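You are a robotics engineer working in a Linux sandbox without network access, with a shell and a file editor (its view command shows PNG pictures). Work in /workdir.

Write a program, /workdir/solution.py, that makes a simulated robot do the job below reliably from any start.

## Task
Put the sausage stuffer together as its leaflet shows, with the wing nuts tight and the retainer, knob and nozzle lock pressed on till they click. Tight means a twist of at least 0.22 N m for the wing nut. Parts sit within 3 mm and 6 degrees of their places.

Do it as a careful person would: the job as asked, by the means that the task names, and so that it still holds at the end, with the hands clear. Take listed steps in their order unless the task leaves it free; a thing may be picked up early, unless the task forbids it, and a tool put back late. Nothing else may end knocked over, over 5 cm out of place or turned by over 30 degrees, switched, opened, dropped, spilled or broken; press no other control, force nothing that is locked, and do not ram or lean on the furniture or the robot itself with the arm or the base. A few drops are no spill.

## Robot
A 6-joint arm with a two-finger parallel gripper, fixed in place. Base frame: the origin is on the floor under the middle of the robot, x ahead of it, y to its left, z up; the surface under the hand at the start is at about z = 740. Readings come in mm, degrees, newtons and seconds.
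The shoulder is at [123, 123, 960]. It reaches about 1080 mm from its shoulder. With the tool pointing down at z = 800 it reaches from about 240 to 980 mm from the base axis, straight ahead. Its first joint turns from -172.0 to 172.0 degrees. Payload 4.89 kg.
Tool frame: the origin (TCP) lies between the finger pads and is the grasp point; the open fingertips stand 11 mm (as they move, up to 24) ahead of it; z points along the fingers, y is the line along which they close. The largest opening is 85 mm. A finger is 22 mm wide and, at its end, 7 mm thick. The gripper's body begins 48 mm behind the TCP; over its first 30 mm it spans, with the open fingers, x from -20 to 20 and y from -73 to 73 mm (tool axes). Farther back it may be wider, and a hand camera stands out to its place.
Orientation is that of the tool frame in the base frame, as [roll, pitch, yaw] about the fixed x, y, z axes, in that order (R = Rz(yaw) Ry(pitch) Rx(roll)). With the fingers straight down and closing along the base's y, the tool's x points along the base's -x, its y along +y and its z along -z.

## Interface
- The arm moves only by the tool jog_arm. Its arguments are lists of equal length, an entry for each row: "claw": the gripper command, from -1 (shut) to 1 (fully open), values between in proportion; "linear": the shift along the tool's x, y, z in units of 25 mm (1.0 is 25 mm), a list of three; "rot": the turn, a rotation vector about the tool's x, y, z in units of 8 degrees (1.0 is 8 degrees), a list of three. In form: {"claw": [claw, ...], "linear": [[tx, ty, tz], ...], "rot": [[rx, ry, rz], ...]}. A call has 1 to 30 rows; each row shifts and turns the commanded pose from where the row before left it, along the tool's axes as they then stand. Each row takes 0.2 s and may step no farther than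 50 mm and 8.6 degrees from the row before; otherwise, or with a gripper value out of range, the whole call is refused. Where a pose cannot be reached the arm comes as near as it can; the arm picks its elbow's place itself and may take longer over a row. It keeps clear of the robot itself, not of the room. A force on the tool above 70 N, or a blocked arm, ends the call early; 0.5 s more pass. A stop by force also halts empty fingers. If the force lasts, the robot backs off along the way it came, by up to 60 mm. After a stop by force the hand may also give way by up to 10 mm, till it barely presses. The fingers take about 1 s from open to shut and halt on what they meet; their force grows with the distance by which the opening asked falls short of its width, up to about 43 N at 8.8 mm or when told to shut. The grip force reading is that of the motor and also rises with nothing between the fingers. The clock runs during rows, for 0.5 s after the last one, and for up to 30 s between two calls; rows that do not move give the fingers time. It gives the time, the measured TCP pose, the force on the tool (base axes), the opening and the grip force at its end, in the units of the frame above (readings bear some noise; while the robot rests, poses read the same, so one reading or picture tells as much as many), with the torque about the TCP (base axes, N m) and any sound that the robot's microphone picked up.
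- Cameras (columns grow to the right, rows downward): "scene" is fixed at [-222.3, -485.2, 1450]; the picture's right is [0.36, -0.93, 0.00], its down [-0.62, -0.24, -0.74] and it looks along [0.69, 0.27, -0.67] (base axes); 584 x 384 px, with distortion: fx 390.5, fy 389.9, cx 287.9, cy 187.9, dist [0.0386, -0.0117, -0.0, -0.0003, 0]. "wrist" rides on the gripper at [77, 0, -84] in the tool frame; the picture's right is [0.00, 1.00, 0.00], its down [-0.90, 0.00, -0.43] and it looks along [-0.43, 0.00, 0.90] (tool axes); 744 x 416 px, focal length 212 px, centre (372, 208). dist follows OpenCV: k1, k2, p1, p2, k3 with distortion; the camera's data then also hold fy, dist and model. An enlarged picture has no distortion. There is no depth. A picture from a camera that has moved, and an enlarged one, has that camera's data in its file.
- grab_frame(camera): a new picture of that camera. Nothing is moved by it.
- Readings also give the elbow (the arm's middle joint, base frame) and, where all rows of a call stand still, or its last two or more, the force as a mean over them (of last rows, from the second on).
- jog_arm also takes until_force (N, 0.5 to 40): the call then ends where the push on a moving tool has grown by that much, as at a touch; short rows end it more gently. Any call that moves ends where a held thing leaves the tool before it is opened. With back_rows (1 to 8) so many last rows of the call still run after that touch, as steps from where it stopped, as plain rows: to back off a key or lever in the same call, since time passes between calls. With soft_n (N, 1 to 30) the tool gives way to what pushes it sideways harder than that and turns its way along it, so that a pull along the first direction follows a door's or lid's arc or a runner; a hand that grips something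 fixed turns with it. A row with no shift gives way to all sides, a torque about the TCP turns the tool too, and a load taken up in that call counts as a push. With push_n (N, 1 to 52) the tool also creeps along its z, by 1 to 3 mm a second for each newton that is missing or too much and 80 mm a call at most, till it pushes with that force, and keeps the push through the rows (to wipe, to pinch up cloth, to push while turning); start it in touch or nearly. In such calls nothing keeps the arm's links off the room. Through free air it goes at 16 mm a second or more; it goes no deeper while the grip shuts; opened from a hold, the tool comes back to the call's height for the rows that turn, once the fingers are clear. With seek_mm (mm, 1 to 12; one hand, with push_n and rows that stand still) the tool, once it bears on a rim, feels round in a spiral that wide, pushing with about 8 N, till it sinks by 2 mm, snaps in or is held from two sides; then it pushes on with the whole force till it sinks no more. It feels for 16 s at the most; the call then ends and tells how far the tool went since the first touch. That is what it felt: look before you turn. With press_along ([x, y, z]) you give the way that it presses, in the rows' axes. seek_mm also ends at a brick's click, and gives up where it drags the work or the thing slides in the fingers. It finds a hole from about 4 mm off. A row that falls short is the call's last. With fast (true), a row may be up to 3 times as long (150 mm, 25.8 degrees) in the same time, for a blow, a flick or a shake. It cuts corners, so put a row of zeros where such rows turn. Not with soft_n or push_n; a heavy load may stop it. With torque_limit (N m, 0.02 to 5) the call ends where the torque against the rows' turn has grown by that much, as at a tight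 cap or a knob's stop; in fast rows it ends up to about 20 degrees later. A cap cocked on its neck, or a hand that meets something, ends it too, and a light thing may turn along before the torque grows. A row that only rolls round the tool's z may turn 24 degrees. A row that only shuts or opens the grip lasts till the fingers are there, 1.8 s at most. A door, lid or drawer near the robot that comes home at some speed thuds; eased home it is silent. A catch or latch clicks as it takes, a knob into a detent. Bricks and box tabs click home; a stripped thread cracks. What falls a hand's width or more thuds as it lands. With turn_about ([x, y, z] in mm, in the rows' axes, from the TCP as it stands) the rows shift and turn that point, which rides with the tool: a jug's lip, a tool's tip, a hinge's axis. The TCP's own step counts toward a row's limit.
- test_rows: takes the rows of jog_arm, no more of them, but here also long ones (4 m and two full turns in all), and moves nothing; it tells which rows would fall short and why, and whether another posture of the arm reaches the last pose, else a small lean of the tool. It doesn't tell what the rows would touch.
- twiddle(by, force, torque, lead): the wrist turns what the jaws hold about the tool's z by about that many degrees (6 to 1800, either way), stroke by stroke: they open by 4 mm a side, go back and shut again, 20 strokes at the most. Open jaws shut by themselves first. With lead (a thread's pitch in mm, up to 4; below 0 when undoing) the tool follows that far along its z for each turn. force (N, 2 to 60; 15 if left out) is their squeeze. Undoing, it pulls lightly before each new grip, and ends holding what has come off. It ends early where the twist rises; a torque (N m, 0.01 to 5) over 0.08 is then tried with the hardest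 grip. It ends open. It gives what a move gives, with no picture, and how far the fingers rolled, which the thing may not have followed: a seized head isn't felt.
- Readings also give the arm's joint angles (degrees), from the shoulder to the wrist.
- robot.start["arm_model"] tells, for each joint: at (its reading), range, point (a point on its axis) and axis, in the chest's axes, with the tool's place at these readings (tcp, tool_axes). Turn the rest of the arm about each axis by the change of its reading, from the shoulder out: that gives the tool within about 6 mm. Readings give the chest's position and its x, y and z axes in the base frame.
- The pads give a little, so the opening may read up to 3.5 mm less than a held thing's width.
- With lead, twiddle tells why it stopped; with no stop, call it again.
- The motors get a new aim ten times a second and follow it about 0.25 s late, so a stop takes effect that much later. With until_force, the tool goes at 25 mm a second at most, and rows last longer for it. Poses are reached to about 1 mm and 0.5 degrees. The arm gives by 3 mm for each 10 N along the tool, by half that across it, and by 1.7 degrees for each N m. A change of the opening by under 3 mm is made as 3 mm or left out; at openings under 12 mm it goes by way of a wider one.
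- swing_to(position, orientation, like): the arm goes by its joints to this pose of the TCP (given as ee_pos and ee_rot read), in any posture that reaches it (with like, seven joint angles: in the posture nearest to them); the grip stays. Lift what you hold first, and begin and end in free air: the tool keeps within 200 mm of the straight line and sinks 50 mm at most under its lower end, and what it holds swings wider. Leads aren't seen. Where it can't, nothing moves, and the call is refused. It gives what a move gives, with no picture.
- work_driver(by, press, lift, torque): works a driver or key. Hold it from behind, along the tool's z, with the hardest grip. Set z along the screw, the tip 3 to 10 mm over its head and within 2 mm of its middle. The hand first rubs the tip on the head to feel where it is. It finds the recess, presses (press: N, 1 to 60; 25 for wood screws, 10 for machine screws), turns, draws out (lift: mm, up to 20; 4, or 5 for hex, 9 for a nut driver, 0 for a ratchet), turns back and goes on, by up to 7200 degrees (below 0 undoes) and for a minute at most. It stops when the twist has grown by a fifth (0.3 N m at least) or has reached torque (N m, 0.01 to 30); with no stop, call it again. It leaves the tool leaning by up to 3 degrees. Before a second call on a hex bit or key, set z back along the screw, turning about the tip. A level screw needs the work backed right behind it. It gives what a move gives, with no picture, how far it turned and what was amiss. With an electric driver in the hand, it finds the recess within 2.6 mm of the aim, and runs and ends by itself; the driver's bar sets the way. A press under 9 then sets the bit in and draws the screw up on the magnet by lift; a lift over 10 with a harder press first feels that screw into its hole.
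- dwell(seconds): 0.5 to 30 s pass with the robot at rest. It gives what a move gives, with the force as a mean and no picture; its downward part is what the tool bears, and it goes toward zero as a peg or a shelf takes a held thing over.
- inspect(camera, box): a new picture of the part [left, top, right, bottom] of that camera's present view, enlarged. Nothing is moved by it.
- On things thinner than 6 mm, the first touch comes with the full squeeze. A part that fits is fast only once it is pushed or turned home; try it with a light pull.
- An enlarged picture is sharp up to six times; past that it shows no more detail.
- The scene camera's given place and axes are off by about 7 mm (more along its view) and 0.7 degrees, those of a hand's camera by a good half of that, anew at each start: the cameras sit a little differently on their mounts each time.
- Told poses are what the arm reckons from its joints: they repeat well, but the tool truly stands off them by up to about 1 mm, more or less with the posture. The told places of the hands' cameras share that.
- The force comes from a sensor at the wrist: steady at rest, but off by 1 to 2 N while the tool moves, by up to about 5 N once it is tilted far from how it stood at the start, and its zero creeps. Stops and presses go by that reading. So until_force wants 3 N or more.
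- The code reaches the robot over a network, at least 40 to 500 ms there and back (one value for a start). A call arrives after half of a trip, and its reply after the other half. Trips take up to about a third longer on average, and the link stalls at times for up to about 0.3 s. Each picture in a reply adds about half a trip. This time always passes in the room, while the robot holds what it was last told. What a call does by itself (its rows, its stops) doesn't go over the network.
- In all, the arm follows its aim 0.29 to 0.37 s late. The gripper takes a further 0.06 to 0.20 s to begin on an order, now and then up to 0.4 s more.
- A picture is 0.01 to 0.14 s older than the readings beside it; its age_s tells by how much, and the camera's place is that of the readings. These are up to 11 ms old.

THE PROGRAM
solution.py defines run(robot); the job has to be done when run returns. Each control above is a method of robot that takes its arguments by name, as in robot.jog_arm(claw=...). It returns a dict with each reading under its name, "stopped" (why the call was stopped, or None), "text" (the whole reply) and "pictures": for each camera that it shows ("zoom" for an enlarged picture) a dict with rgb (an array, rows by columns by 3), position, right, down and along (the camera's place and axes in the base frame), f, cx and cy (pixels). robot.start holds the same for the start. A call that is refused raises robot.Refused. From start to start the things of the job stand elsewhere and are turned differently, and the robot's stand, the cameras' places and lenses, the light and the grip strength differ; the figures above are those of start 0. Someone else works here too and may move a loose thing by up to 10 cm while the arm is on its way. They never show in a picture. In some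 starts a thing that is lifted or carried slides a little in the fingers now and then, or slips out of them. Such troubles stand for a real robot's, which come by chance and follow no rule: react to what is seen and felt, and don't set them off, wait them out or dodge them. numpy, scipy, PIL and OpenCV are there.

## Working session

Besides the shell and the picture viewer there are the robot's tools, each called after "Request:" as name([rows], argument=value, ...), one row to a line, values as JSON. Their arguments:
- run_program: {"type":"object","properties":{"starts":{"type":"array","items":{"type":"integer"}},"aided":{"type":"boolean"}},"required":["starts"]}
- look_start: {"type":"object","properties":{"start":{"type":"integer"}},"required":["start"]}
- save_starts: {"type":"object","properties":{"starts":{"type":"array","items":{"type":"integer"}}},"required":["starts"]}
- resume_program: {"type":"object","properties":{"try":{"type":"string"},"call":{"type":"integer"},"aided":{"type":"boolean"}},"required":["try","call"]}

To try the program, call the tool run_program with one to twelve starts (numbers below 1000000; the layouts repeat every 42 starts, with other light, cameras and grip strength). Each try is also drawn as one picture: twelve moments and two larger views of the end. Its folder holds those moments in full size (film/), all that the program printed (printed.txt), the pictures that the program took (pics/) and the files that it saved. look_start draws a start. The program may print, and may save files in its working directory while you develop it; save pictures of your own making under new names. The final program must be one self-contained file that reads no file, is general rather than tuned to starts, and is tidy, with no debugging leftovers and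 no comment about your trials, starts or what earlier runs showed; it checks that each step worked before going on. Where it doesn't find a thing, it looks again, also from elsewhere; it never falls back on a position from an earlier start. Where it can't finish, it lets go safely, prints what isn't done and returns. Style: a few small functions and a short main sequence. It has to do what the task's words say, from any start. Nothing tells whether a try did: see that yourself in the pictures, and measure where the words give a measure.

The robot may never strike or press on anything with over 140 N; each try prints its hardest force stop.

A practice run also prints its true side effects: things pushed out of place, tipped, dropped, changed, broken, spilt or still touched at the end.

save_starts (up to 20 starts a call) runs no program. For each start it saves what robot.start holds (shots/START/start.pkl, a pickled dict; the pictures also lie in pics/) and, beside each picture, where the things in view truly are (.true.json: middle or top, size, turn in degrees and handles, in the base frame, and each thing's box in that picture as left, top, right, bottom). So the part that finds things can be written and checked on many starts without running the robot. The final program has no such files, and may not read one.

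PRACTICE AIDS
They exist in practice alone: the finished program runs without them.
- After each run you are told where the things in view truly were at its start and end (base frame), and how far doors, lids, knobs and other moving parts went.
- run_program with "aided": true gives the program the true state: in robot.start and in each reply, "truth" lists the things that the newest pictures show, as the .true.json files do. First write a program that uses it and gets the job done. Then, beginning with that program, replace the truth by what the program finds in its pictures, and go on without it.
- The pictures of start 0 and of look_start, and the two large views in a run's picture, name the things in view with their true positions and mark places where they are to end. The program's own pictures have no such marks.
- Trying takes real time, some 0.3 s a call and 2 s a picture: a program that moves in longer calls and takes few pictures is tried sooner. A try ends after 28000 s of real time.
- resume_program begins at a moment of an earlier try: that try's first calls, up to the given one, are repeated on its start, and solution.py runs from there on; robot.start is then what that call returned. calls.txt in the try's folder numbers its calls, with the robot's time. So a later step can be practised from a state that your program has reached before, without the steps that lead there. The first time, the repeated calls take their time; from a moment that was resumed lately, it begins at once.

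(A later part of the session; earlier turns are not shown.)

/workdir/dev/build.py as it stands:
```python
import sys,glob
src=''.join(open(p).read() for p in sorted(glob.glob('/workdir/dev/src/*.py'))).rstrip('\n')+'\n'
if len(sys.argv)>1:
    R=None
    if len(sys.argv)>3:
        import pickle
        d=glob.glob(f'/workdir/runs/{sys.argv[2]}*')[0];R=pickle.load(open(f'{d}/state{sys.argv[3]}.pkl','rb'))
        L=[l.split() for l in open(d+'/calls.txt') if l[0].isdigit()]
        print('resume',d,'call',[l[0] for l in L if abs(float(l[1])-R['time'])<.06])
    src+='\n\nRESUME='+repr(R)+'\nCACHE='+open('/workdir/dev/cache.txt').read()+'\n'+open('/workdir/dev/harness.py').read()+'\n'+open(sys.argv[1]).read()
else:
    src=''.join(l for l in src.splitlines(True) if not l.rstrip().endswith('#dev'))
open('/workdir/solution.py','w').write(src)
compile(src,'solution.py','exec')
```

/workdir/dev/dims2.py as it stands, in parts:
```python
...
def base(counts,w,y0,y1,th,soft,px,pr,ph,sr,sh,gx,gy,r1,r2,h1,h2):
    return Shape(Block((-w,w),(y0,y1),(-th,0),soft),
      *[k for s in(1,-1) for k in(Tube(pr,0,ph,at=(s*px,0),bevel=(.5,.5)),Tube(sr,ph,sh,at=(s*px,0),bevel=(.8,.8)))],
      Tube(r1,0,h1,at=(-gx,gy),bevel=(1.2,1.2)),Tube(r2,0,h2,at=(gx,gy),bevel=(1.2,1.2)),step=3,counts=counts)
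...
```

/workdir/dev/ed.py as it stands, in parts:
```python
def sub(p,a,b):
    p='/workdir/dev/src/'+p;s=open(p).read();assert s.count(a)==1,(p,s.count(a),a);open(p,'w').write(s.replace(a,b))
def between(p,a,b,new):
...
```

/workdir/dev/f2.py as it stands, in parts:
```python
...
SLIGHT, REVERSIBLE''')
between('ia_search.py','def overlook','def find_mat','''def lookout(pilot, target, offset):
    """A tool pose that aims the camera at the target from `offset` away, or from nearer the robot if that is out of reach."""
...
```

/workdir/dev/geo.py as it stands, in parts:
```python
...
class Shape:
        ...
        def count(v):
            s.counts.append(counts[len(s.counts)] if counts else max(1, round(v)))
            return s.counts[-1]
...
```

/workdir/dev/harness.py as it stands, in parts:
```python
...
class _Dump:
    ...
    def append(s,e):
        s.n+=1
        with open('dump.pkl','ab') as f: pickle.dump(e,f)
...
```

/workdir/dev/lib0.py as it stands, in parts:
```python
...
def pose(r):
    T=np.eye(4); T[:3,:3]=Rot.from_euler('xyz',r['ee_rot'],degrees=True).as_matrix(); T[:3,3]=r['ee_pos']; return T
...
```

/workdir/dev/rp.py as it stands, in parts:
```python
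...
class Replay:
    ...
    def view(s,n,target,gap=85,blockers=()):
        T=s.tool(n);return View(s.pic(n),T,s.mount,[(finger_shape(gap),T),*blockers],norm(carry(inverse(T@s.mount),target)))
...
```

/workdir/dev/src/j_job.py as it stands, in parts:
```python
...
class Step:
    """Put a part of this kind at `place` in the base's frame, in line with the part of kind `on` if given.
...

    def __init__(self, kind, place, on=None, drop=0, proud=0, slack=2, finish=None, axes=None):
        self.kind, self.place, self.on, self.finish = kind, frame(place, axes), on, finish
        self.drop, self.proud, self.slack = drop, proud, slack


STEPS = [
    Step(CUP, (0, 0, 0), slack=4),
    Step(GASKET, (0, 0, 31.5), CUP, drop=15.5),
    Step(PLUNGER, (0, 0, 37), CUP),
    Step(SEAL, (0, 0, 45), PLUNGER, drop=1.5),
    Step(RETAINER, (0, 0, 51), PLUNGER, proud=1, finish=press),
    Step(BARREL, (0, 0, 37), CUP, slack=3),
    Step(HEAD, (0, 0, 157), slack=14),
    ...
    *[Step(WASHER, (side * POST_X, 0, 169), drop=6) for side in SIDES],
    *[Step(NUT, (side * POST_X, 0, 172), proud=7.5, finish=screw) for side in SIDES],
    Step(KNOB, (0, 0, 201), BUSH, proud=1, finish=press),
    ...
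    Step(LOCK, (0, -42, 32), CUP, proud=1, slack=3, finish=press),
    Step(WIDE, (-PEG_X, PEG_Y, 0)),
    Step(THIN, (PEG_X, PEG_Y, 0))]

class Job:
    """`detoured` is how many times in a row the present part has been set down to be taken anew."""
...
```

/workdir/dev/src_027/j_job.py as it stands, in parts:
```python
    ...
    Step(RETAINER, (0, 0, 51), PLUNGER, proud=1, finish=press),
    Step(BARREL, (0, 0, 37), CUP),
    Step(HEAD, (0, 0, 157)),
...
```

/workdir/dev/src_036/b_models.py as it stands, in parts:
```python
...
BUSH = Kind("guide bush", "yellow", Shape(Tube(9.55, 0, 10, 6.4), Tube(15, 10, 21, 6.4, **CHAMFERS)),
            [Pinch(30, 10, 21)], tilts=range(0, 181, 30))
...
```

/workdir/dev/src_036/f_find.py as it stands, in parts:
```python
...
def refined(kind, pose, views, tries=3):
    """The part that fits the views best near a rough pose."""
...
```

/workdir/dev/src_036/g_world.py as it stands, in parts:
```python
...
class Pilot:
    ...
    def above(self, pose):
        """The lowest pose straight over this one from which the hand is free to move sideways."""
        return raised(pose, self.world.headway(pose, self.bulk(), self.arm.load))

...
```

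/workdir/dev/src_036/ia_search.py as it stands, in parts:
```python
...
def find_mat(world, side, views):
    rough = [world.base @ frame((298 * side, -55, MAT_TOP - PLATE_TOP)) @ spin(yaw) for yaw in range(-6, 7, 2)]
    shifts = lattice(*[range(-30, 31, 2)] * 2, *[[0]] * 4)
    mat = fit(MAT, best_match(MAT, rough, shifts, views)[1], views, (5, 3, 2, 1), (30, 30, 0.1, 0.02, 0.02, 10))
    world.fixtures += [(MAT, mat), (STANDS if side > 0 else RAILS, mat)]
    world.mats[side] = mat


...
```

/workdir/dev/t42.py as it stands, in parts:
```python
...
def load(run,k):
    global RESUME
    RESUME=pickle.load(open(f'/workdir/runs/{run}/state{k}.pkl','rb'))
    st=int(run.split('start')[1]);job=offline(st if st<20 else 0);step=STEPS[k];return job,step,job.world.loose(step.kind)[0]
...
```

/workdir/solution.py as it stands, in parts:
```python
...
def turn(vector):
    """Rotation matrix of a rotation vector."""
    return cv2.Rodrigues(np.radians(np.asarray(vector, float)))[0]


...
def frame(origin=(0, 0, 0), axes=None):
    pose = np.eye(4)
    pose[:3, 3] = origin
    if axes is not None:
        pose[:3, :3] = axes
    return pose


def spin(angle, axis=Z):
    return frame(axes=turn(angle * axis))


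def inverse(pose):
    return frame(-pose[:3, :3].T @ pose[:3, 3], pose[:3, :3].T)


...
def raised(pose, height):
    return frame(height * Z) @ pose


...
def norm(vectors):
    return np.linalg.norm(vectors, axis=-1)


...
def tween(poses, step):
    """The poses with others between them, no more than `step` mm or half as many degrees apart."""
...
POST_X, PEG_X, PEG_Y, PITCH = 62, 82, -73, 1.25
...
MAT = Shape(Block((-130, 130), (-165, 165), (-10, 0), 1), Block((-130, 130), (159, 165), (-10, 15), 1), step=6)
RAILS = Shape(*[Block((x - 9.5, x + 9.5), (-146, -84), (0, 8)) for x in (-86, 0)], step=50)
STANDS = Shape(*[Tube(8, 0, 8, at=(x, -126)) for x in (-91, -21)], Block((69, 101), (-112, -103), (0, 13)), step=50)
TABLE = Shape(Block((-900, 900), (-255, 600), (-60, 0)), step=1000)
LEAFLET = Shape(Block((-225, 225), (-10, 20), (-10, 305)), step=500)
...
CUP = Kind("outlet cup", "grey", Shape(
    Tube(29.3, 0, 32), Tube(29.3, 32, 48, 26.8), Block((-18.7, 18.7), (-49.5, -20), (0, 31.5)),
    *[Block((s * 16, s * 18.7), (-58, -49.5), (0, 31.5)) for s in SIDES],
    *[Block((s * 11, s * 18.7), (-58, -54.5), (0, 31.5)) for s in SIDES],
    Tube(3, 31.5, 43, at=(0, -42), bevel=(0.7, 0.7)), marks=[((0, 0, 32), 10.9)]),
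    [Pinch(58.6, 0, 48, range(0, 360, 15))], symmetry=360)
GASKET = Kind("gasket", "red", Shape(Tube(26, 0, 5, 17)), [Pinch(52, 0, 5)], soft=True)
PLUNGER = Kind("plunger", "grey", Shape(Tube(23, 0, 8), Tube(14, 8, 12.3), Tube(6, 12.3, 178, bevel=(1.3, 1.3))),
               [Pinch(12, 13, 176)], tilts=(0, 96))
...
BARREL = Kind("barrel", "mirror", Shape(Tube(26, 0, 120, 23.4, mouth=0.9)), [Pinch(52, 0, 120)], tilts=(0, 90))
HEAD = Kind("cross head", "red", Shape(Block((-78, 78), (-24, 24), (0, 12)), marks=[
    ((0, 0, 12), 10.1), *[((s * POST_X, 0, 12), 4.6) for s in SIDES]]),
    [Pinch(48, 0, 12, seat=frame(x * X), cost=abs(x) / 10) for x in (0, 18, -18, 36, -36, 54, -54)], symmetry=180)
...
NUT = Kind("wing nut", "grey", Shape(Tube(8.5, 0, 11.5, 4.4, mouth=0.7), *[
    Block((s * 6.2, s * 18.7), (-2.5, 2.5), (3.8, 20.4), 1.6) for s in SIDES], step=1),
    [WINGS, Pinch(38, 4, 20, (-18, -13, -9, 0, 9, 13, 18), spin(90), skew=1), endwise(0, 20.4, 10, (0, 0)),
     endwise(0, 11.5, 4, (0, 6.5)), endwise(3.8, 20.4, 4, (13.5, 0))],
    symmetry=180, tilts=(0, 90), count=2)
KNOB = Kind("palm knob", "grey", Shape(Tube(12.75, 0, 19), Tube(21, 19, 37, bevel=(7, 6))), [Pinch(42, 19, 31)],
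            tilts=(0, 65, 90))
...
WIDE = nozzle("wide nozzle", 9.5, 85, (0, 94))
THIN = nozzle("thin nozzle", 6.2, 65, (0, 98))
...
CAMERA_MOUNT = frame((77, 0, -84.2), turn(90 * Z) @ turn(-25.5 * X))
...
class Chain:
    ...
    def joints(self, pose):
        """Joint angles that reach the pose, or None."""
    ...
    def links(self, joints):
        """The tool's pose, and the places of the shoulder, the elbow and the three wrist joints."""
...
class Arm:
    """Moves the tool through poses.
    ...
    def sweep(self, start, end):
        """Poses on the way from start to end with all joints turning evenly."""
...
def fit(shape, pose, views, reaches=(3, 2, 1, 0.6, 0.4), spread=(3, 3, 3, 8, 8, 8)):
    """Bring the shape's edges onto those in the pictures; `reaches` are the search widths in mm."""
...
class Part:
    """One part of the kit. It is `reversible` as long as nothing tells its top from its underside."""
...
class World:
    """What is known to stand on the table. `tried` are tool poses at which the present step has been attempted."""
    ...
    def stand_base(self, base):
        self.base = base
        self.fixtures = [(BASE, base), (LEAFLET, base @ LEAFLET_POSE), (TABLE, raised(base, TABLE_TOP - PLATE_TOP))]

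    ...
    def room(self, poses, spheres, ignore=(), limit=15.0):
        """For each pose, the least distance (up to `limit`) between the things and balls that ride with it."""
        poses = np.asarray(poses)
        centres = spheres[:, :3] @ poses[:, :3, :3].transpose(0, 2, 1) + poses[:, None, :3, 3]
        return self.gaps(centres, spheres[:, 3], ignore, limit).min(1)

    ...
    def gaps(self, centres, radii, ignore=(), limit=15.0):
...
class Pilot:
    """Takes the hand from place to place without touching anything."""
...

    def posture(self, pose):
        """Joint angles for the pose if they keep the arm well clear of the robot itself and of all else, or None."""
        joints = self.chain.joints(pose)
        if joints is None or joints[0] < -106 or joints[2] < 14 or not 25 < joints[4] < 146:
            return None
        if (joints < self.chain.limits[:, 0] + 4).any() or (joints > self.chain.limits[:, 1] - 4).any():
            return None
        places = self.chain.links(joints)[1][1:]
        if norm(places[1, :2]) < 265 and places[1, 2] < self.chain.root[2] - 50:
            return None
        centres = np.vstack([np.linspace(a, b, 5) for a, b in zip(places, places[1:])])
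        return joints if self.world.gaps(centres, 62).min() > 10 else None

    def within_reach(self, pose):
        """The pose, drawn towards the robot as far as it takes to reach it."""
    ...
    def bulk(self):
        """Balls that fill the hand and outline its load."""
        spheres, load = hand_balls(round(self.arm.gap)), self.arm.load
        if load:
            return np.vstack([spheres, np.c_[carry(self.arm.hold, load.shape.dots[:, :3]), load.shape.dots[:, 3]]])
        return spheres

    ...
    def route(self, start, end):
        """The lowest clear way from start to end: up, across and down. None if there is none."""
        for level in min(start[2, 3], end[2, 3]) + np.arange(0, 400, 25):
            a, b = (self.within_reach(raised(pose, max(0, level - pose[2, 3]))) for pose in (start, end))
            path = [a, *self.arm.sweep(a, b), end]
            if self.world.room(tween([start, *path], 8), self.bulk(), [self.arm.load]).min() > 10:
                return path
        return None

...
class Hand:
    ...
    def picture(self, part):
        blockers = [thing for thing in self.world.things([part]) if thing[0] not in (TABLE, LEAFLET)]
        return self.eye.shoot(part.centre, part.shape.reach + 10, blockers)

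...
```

View /workdir/dev/m.png

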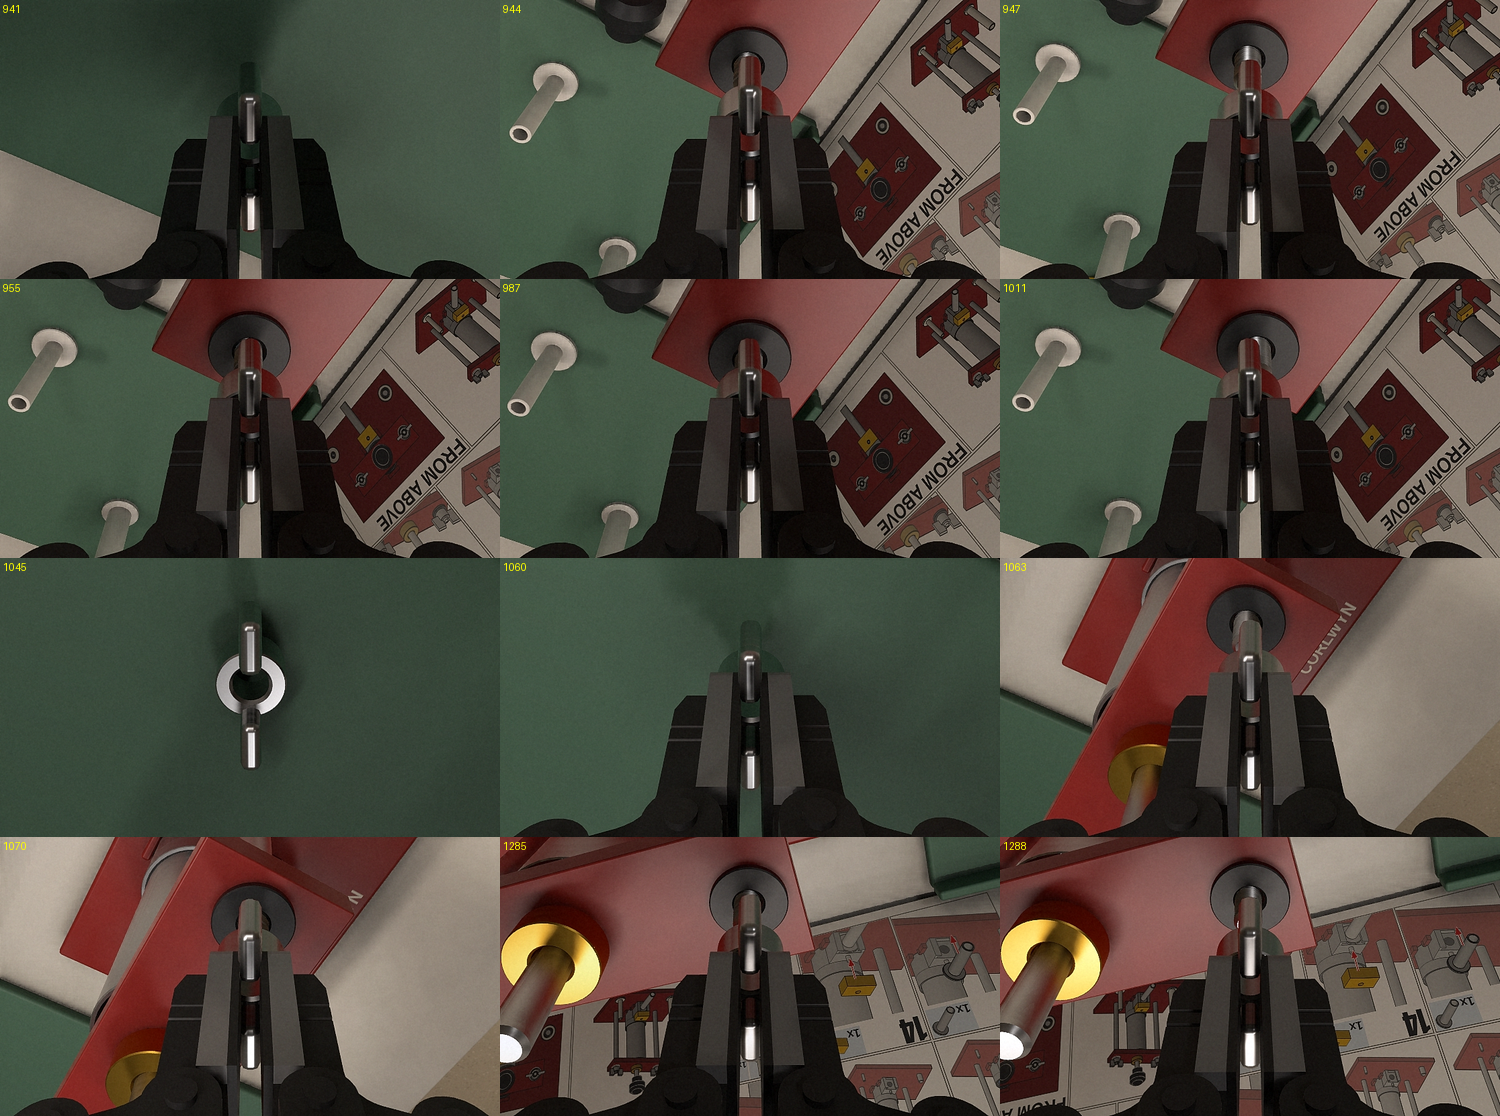

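```bash
cd /workdir/dev; cat ed.py | head -20; cat > f13.py <<'E'
import re
def sub(f,a,b):
    p='/workdir/dev/src/'+f+'.py';s=open(p).read();assert s.count(a)==1,(f,a,s.count(a));open(p,'w').write(s.replace(a,b))
sub('g_world','''    def posture(self, pose):
        """Joint angles''','''    def link_room(self, joints):
        """The least distance between the things and the arm's links from the elbow on."""
        places = self.chain.links(joints)[1][1:]
        centres = np.vstack([np.linspace(a, b, 5) for a, b in zip(places, places[1:])])
        return self.world.gaps(centres, 62, [self.arm.load], 30).min()

    def posture(self, pose):
        """Joint angles''')
sub('g_world','''        places = self.chain.links(joints)[1][1:]
        if norm(places[1, :2]) < 265 and places[1, 2] < self.chain.root[2] - 50:
            return None
        centres = np.vstack([np.linspace(a, b, 5) for a, b in zip(places, places[1:])])
        return joints if self.world.gaps(centres, 62).min() > 10 else None
''','''        wrist = self.chain.links(joints)[1][2]
        if norm(wrist[:2]) < 265 and wrist[2] < self.chain.root[2] - 50:
            return None
        return joints if self.link_room(joints) > 10 else None
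''')
sub('g_world','''            path = [a, *self.arm.sweep(a, b), end]
            if self.world.room(tween([start, *path], 8), self.bulk(), [self.arm.load]).min() > 10:
                return path
''','''            across = self.arm.sweep(a, b)
            hand_room = self.world.room(tween([start, a, *across, end], 8), self.bulk(), [self.arm.load]).min()
            if hand_room > 10 and all(self.link_room(self.chain.joints(pose)) > 22 for pose in across[:-1]):
                return [a, *across, end]
''')
sub('i_hand','if thing[0] not in (TABLE, LEAFLET)]','if thing[0] not in (TABLE, LEAFLET, RAILS, STANDS)]')
sub('i_hand','(30, 30, 0.1, 0.02, 0.02, 10))\n    world.fixtures','(30, 30, 0.001, 0.001, 0.001, 10))\n    world.fixtures') if False else None
s=open('/workdir/dev/src/ia_search.py').read()
print([l for l in s.splitlines() if 'fit(MAT' in l])
sub('ia_search','(30, 30, 0.1, 0.02, 0.02, 10))','(30, 30, 0.001, 0.001, 0.001, 10))')
sub('j_job','drop=0, proud=0, slack=2,','drop=0, proud=0, slack=5,')
sub('j_job','Step(GASKET, (0, 0, 31.5), CUP, drop=15.5)','Step(GASKET, (0, 0, 31.5), CUP, drop=15.5, slack=2)')
sub('j_job','Step(PLUNGER, (0, 0, 37), CUP)','Step(PLUNGER, (0, 0, 37), CUP, slack=7)')
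sub('j_job','PLUNGER, drop=1.5)','PLUNGER, drop=1.5, slack=2)')
sub('j_job','Step(BARREL, (0, 0, 37), CUP, slack=3)','Step(BARREL, (0, 0, 37), CUP)')
sub('j_job','proud=7.5, finish=screw)','proud=7.5, slack=2, finish=screw)')
sub('j_job','Step(WIDE, (-PEG_X, PEG_Y, 0))','Step(WIDE, (-PEG_X, PEG_Y, 0), slack=10)')
sub('j_job','Step(THIN, (PEG_X, PEG_Y, 0))','Step(THIN, (PEG_X, PEG_Y, 0), slack=10)')
E
python3 f13.py; grep -n "^STEPS" -A18 src/j_job.py; cp ../solution.py solution_036.py; python3 build.py; cat > t50.py <<'E'
import sys,glob,json,pickle,numpy as np,types
sys.path.insert(0,'/workdir')
from solution import *
np.set_printoptions(suppress=True,precision=0,linewidth=200)
st=pickle.load(open('/workdir/shots/32/start.pkl','rb'))
def tool(n):
    d=json.load(open(f'/workdir/runs/036_start32/pics/{n}_zoom.json'));return frame(d['position'],Rotation.from_matrix(np.array([d['right'],d['down'],d['along']]).T).as_matrix())@inverse(CAMERA_MOUNT)
arm=Arm(types.SimpleNamespace(start=st));ch=arm.chain
w=World();base=frame((699.5,-346,755.3),turn(-135*Z));w.stand_base(base)
for k,p,y in ((HEAD,(0,0,157),0),(BARREL,(0,0,37),0),(PLUNGER,(0,0,37),0),(NUT,(62,0,172),125),(NUT,(-62,0,172),279)): w.parts.append(Part(k,base@frame(p)@spin(y)))
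w.fixtures.append((MAT,base@frame((-298,-55,-5.3))))
w.parts.append(Part(KNOB,frame((835,-145,770),turn(90*np.array([-.26,.96,0])))@frame(-KNOB.shape.centre)))
pl=Pilot(arm,w)
a,b=tool(1492),tool(1529)
for lv in range(0,200,25):
    A,B=(pl.within_reach(raised(p,lv)) for p in (a,b));ac=arm.sweep(A,B)
    print(lv,len(ac),'hand',w.room(tween([a,A,*ac,b],8),pl.bulk()).min().round(1),'links',np.array([pl.link_room(ch.joints(p)) for p in ac]))
print(pl.route(a,b)[0][:3,3])
E
python3 t50.py
```

```text
def sub(p,a,b):
    p='/workdir/dev/src/'+p;s=open(p).read();assert s.count(a)==1,(p,s.count(a),a);open(p,'w').write(s.replace(a,b))
def between(p,a,b,new):
    p='/workdir/dev/src/'+p;s=open(p).read();i=s.index(a);j=s.index(b,i) if b else len(s);open(p,'w').write(s[:i]+new+s[j:])
['    mat = fit(MAT, best_match(MAT, rough, shifts, views)[1], views, (5, 3, 2, 1), (30, 30, 0.1, 0.02, 0.02, 10))']
122:STEPS = [
123-    Step(CUP, (0, 0, 0), slack=4),
124-    Step(GASKET, (0, 0, 31.5), CUP, drop=15.5, slack=2),
125-    Step(PLUNGER, (0, 0, 37), CUP, slack=7),
126-    Step(SEAL, (0, 0, 45), PLUNGER, drop=1.5, slack=2),
127-    Step(RETAINER, (0, 0, 51), PLUNGER, proud=1, finish=press),
128-    Step(BARREL, (0, 0, 37), CUP),
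129-    Step(HEAD, (0, 0, 157), slack=14),
130-    Step(BUSH, (0, 0, 159), HEAD),
131-    *[Step(WASHER, (side * POST_X, 0, 169), drop=6) for side in SIDES],
132-    *[Step(NUT, (side * POST_X, 0, 172), proud=7.5, slack=2, finish=screw) for side in SIDES],
133-    Step(KNOB, (0, 0, 201), BUSH, proud=1, finish=press),
134-    Step(STEEL, (0, -50.5, 16), CUP, axes=turn(90 * X)),
135-    Step(LOCK, (0, -42, 32), CUP, proud=1, slack=3, finish=press),
136-    Step(WIDE, (-PEG_X, PEG_Y, 0), slack=10),
137-    Step(THIN, (PEG_X, PEG_Y, 0), slack=10)]
138-
139-
140-class Job:
0 28 hand -13.0 links [ 30.  30.  30.  30.  30.  30.  30.  23.  13.   2.  -8. -17. -25. -28. -27. -21. -13. -11.  -5.   2.  11.  21.  22.  25.  30.  30.  30.  30.]
25 28 hand -5.8 links [30. 30. 30. 30. 30. 30. 30. 30. 30. 25. 17. 10.  4.  1.  1.  2.  3.  8. 14. 21. 27. 30. 30. 30. 30. 30. 30. 30.]
50 28 hand 5.3 links [30. 30. 30. 30. 30. 30. 30. 30. 30. 30. 30. 30. 30. 26. 20. 16. 14. 15. 19. 26. 30. 30. 30. 30. 30. 30. 30. 30.]
75 28 hand 15.0 links [30. 30. 30. 30. 30. 30. 30. 30. 30. 30. 30. 30. 30. 30. 30. 30. 30. 30. 30. 30. 30. 30. 30. 30. 30. 30. 30. 30.]
100 28 hand 15.0 links [30. 30. 30. 30. 30. 30. 30. 30. 30. 30. 30. 30. 30. 30. 30. 30. 30. 30. 30. 30. 30. 30. 30. 30. 30. 30. 30. 30.]
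125 28 hand 15.0 links [30. 30. 30. 30. 30. 30. 30. 30. 30. 30. 30. 30. 30. 30. 30. 30. 30. 30. 30. 30. 30. 30. 30. 30. 30. 30. 30. 30.]
150 28 hand 15.0 links [30. 30. 30. 30. 30. 30. 30. 30. 30. 30. 30. 30. 30. 30. 30. 30. 30. 30. 30. 30. 30. 30. 30. 30. 30. 30. 30. 30.]
175 28 hand 15.0 links [30. 30. 30. 30. 30. 30. 30. 30. 30. 30. 30. 30. 30. 30. 30. 30. 30. 30. 30. 30. 30. 30. 30. 30. 30. 30. 30. 30.]
[ 816. -141.  891.]
```

```bash
cd /workdir/dev; cat > t52.py <<'E'
from rp import *
R=Replay('036_start32',(699.5,-346))
st=pickle.load(open('/workdir/shots/32/start.pkl','rb'))
arm=Arm(types.SimpleNamespace(start=st));ch=arm.chain
w=World();w.stand_base(R.base);base=R.base
views=[R.view(n,R.tool(n)[:3,3]-300*Z) for n in R.nums[7:31]];find_mat(w,-1,views)
views=[R.view(n,R.tool(n)[:3,3]-300*Z) for n in R.nums[31:55]];find_mat(w,1,views)
for k,p,y in ((CUP,(0,0,0),0),(HEAD,(0,0,157),0),(BUSH,(0,0,159),0),(BARREL,(0,0,37),0),(PLUNGER,(0,0,37),0),(NUT,(62,0,172),125),(NUT,(-62,0,172),279)): w.parts.append(Part(k,base@frame(p)@spin(y)))
w.fitted=list(w.parts)
vs=[R.view(n,np.array([835,-145,770.])) for n in (1489,1492)]
best=max((refined(KNOB,frame((835,-145,770),turn(t*np.array([-.26,.96,0])))@frame(-KNOB.shape.centre),vs) for t in (60,90,110,-60,-90,-110)),key=lambda p:p.score)
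print(best.score,best.centre,best.pose[:3,2]);w.parts.append(best)
pl=Pilot(arm,w);arm.aim=R.tool(1492);arm.gap=85
job=Job.__new__(Job);job.arm,job.world,job.pilot,job.detoured=arm,w,pl,3
np.set_printoptions(precision=0)
for rep in range(3):
    plan,direct=job.plan(best,STEPS[12]);print(direct,plan.cost,plan.pick[:3,3],plan.pick[:3,2]*100,plan.pick[:3,0]*100)
    start=pl.above(arm.aim);end=pl.above(raised(plan.pick,40))
    for level in min(start[2,3],end[2,3])+np.arange(0,150,25):
        A,B=(pl.within_reach(raised(p,max(0,level-p[2,3]))) for p in (start,end));ac=arm.sweep(A,B)
        print(round(level),len(ac),'hand',w.room(tween([start,A,*ac,end],8),pl.bulk()).min().round(1),'links',np.array([pl.link_room(ch.joints(p)) for p in ac]))
    w.tried.append(plan.pick)
E
OMP_NUM_THREADS=1 python3 t52.py
```

```text
base [ 697.8 -346.2  755.3] 0.8987274168043577
0.8287442799689423 [ 832.2 -146.9  771.3] [-1.  -0.3 -0. ]
True 3.6332272168368656 [ 824. -149.  778.] [ 72.  19. -66.] [64. 17. 75.]
816 18 hand -9.5 links [ 30.  30.  30.  30.  25.   9.  -7. -22. -30. -25. -14.  -8.   3.  18.  22.  30.  30.  30.]
841 17 hand 9.8 links [30. 30. 30. 30. 30. 25. 11.  2. -1.  2.  7. 18. 28. 30. 30. 30. 30.]
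866 17 hand 15.0 links [30. 30. 30. 30. 30. 30. 30. 28. 20. 13. 14. 22. 30. 30. 30. 30. 30.]
891 17 hand 15.0 links [30. 30. 30. 30. 30. 30. 30. 30. 30. 30. 30. 30. 30. 30. 30. 30. 30.]
916 17 hand 15.0 links [30. 30. 30. 30. 30. 30. 30. 30. 30. 30. 30. 30. 30. 30. 30. 30. 30.]
941 17 hand 15.0 links [30. 30. 30. 30. 30. 30. 30. 30. 30. 30. 30. 30. 30. 30. 30. 30. 30.]
True 3.8910013956339107 [ 824. -149.  778.] [ 72.  19. -66.] [-64. -17. -75.]
816 28 hand -13.2 links [ 30.  30.  30.  30.  30.  30.  30.  23.  12.   2.  -8. -18. -26. -30. -28. -22. -15. -12.  -6.   1.  10.  21.  22.  25.  30.  30.  30.  30.]
841 28 hand -10.1 links [30. 30. 30. 30. 30. 30. 30. 30. 30. 24. 15.  8.  2. -1. -1.  1.  3.  7. 14. 19. 25. 30. 30. 30. 30. 30. 30. 30.]
866 28 hand 6.8 links [30. 30. 30. 30. 30. 30. 30. 30. 30. 30. 30. 30. 29. 24. 19. 14. 12. 13. 17. 24. 30. 30. 30. 30. 30. 30. 30. 30.]
891 28 hand 15.0 links [30. 30. 30. 30. 30. 30. 30. 30. 30. 30. 30. 30. 30. 30. 30. 30. 30. 30. 30. 30. 30. 30. 30. 30. 30. 30. 30. 30.]
916 28 hand 15.0 links [30. 30. 30. 30. 30. 30. 30. 30. 30. 30. 30. 30. 30. 30. 30. 30. 30. 30. 30. 30. 30. 30. 30. 30. 30. 30. 30. 30.]
941 28 hand 15.0 links [30. 30. 30. 30. 30. 30. 30. 30. 30. 30. 30. 30. 30. 30. 30. 30. 30. 30. 30. 30. 30. 30. 30. 30. 30. 30. 30. 30.]
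True 5.633227216836865 [ 824. -149.  778.] [ 72.  19. -66.] [64. 17. 75.]
816 18 hand -9.5 links [ 30.  30.  30.  30.  25.   9.  -7. -22. -30. -25. -14.  -8.   3.  18.  22.  30.  30.  30.]
841 17 hand 9.8 links [30. 30. 30. 30. 30. 25. 11.  2. -1.  2.  7. 18. 28. 30. 30. 30. 30.]
866 17 hand 15.0 links [30. 30. 30. 30. 30. 30. 30. 28. 20. 13. 14. 22. 30. 30. 30. 30. 30.]
891 17 hand 15.0 links [30. 30. 30. 30. 30. 30. 30. 30. 30. 30. 30. 30. 30. 30. 30. 30. 30.]
916 17 hand 15.0 links [30. 30. 30. 30. 30. 30. 30. 30. 30. 30. 30. 30. 30. 30. 30. 30. 30.]
941 17 hand 15.0 links [30. 30. 30. 30. 30. 30. 30. 30. 30. 30. 30. 30. 30. 30. 30. 30. 30.]
```

```bash
cd /workdir/dev; python3 build.py; python3 names.py; cp -r src src_037; diff solution_036.py ../solution.py | head -90
```

```text
no such attribute: set()
1035a1036,1041
>     def link_room(self, joints):
>         """The least distance between the things and the arm's links from the elbow on."""
>         places = self.chain.links(joints)[1][1:]
>         centres = np.vstack([np.linspace(a, b, 5) for a, b in zip(places, places[1:])])
>         return self.world.gaps(centres, 62, [self.arm.load], 30).min()
> 
1043,1044c1049,1050
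<         places = self.chain.links(joints)[1][1:]
<         if norm(places[1, :2]) < 265 and places[1, 2] < self.chain.root[2] - 50:
---
>         wrist = self.chain.links(joints)[1][2]
>         if norm(wrist[:2]) < 265 and wrist[2] < self.chain.root[2] - 50:
1046,1047c1052
<         centres = np.vstack([np.linspace(a, b, 5) for a, b in zip(places, places[1:])])
<         return joints if self.world.gaps(centres, 62).min() > 10 else None
---
>         return joints if self.link_room(joints) > 10 else None
1073,1075c1078,1081
<             path = [a, *self.arm.sweep(a, b), end]
<             if self.world.room(tween([start, *path], 8), self.bulk(), [self.arm.load]).min() > 10:
<                 return path
---
>             across = self.arm.sweep(a, b)
>             hand_room = self.world.room(tween([start, a, *across, end], 8), self.bulk(), [self.arm.load]).min()
>             if hand_room > 10 and all(self.link_room(self.chain.joints(pose)) > 22 for pose in across[:-1]):
>                 return [a, *across, end]
1212c1218
<         blockers = [thing for thing in self.world.things([part]) if thing[0] not in (TABLE, LEAFLET)]
---
>         blockers = [thing for thing in self.world.things([part]) if thing[0] not in (TABLE, LEAFLET, RAILS, STANDS)]
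1447c1453
<     mat = fit(MAT, best_match(MAT, rough, shifts, views)[1], views, (5, 3, 2, 1), (30, 30, 0.1, 0.02, 0.02, 10))
---
>     mat = fit(MAT, best_match(MAT, rough, shifts, views)[1], views, (5, 3, 2, 1), (30, 30, 0.001, 0.001, 0.001, 10))
1593c1599
<     def __init__(self, kind, place, on=None, drop=0, proud=0, slack=2, finish=None, axes=None):
---
>     def __init__(self, kind, place, on=None, drop=0, proud=0, slack=5, finish=None, axes=None):
1600,1602c1606,1608
<     Step(GASKET, (0, 0, 31.5), CUP, drop=15.5),
<     Step(PLUNGER, (0, 0, 37), CUP),
<     Step(SEAL, (0, 0, 45), PLUNGER, drop=1.5),
---
>     Step(GASKET, (0, 0, 31.5), CUP, drop=15.5, slack=2),
>     Step(PLUNGER, (0, 0, 37), CUP, slack=7),
>     Step(SEAL, (0, 0, 45), PLUNGER, drop=1.5, slack=2),
1604c1610
<     Step(BARREL, (0, 0, 37), CUP, slack=3),
---
>     Step(BARREL, (0, 0, 37), CUP),
1608c1614
<     *[Step(NUT, (side * POST_X, 0, 172), proud=7.5, finish=screw) for side in SIDES],
---
>     *[Step(NUT, (side * POST_X, 0, 172), proud=7.5, slack=2, finish=screw) for side in SIDES],
1612,1613c1618,1619
<     Step(WIDE, (-PEG_X, PEG_Y, 0)),
<     Step(THIN, (PEG_X, PEG_Y, 0))]
---
>     Step(WIDE, (-PEG_X, PEG_Y, 0), slack=10),
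>     Step(THIN, (PEG_X, PEG_Y, 0), slack=10)]
```

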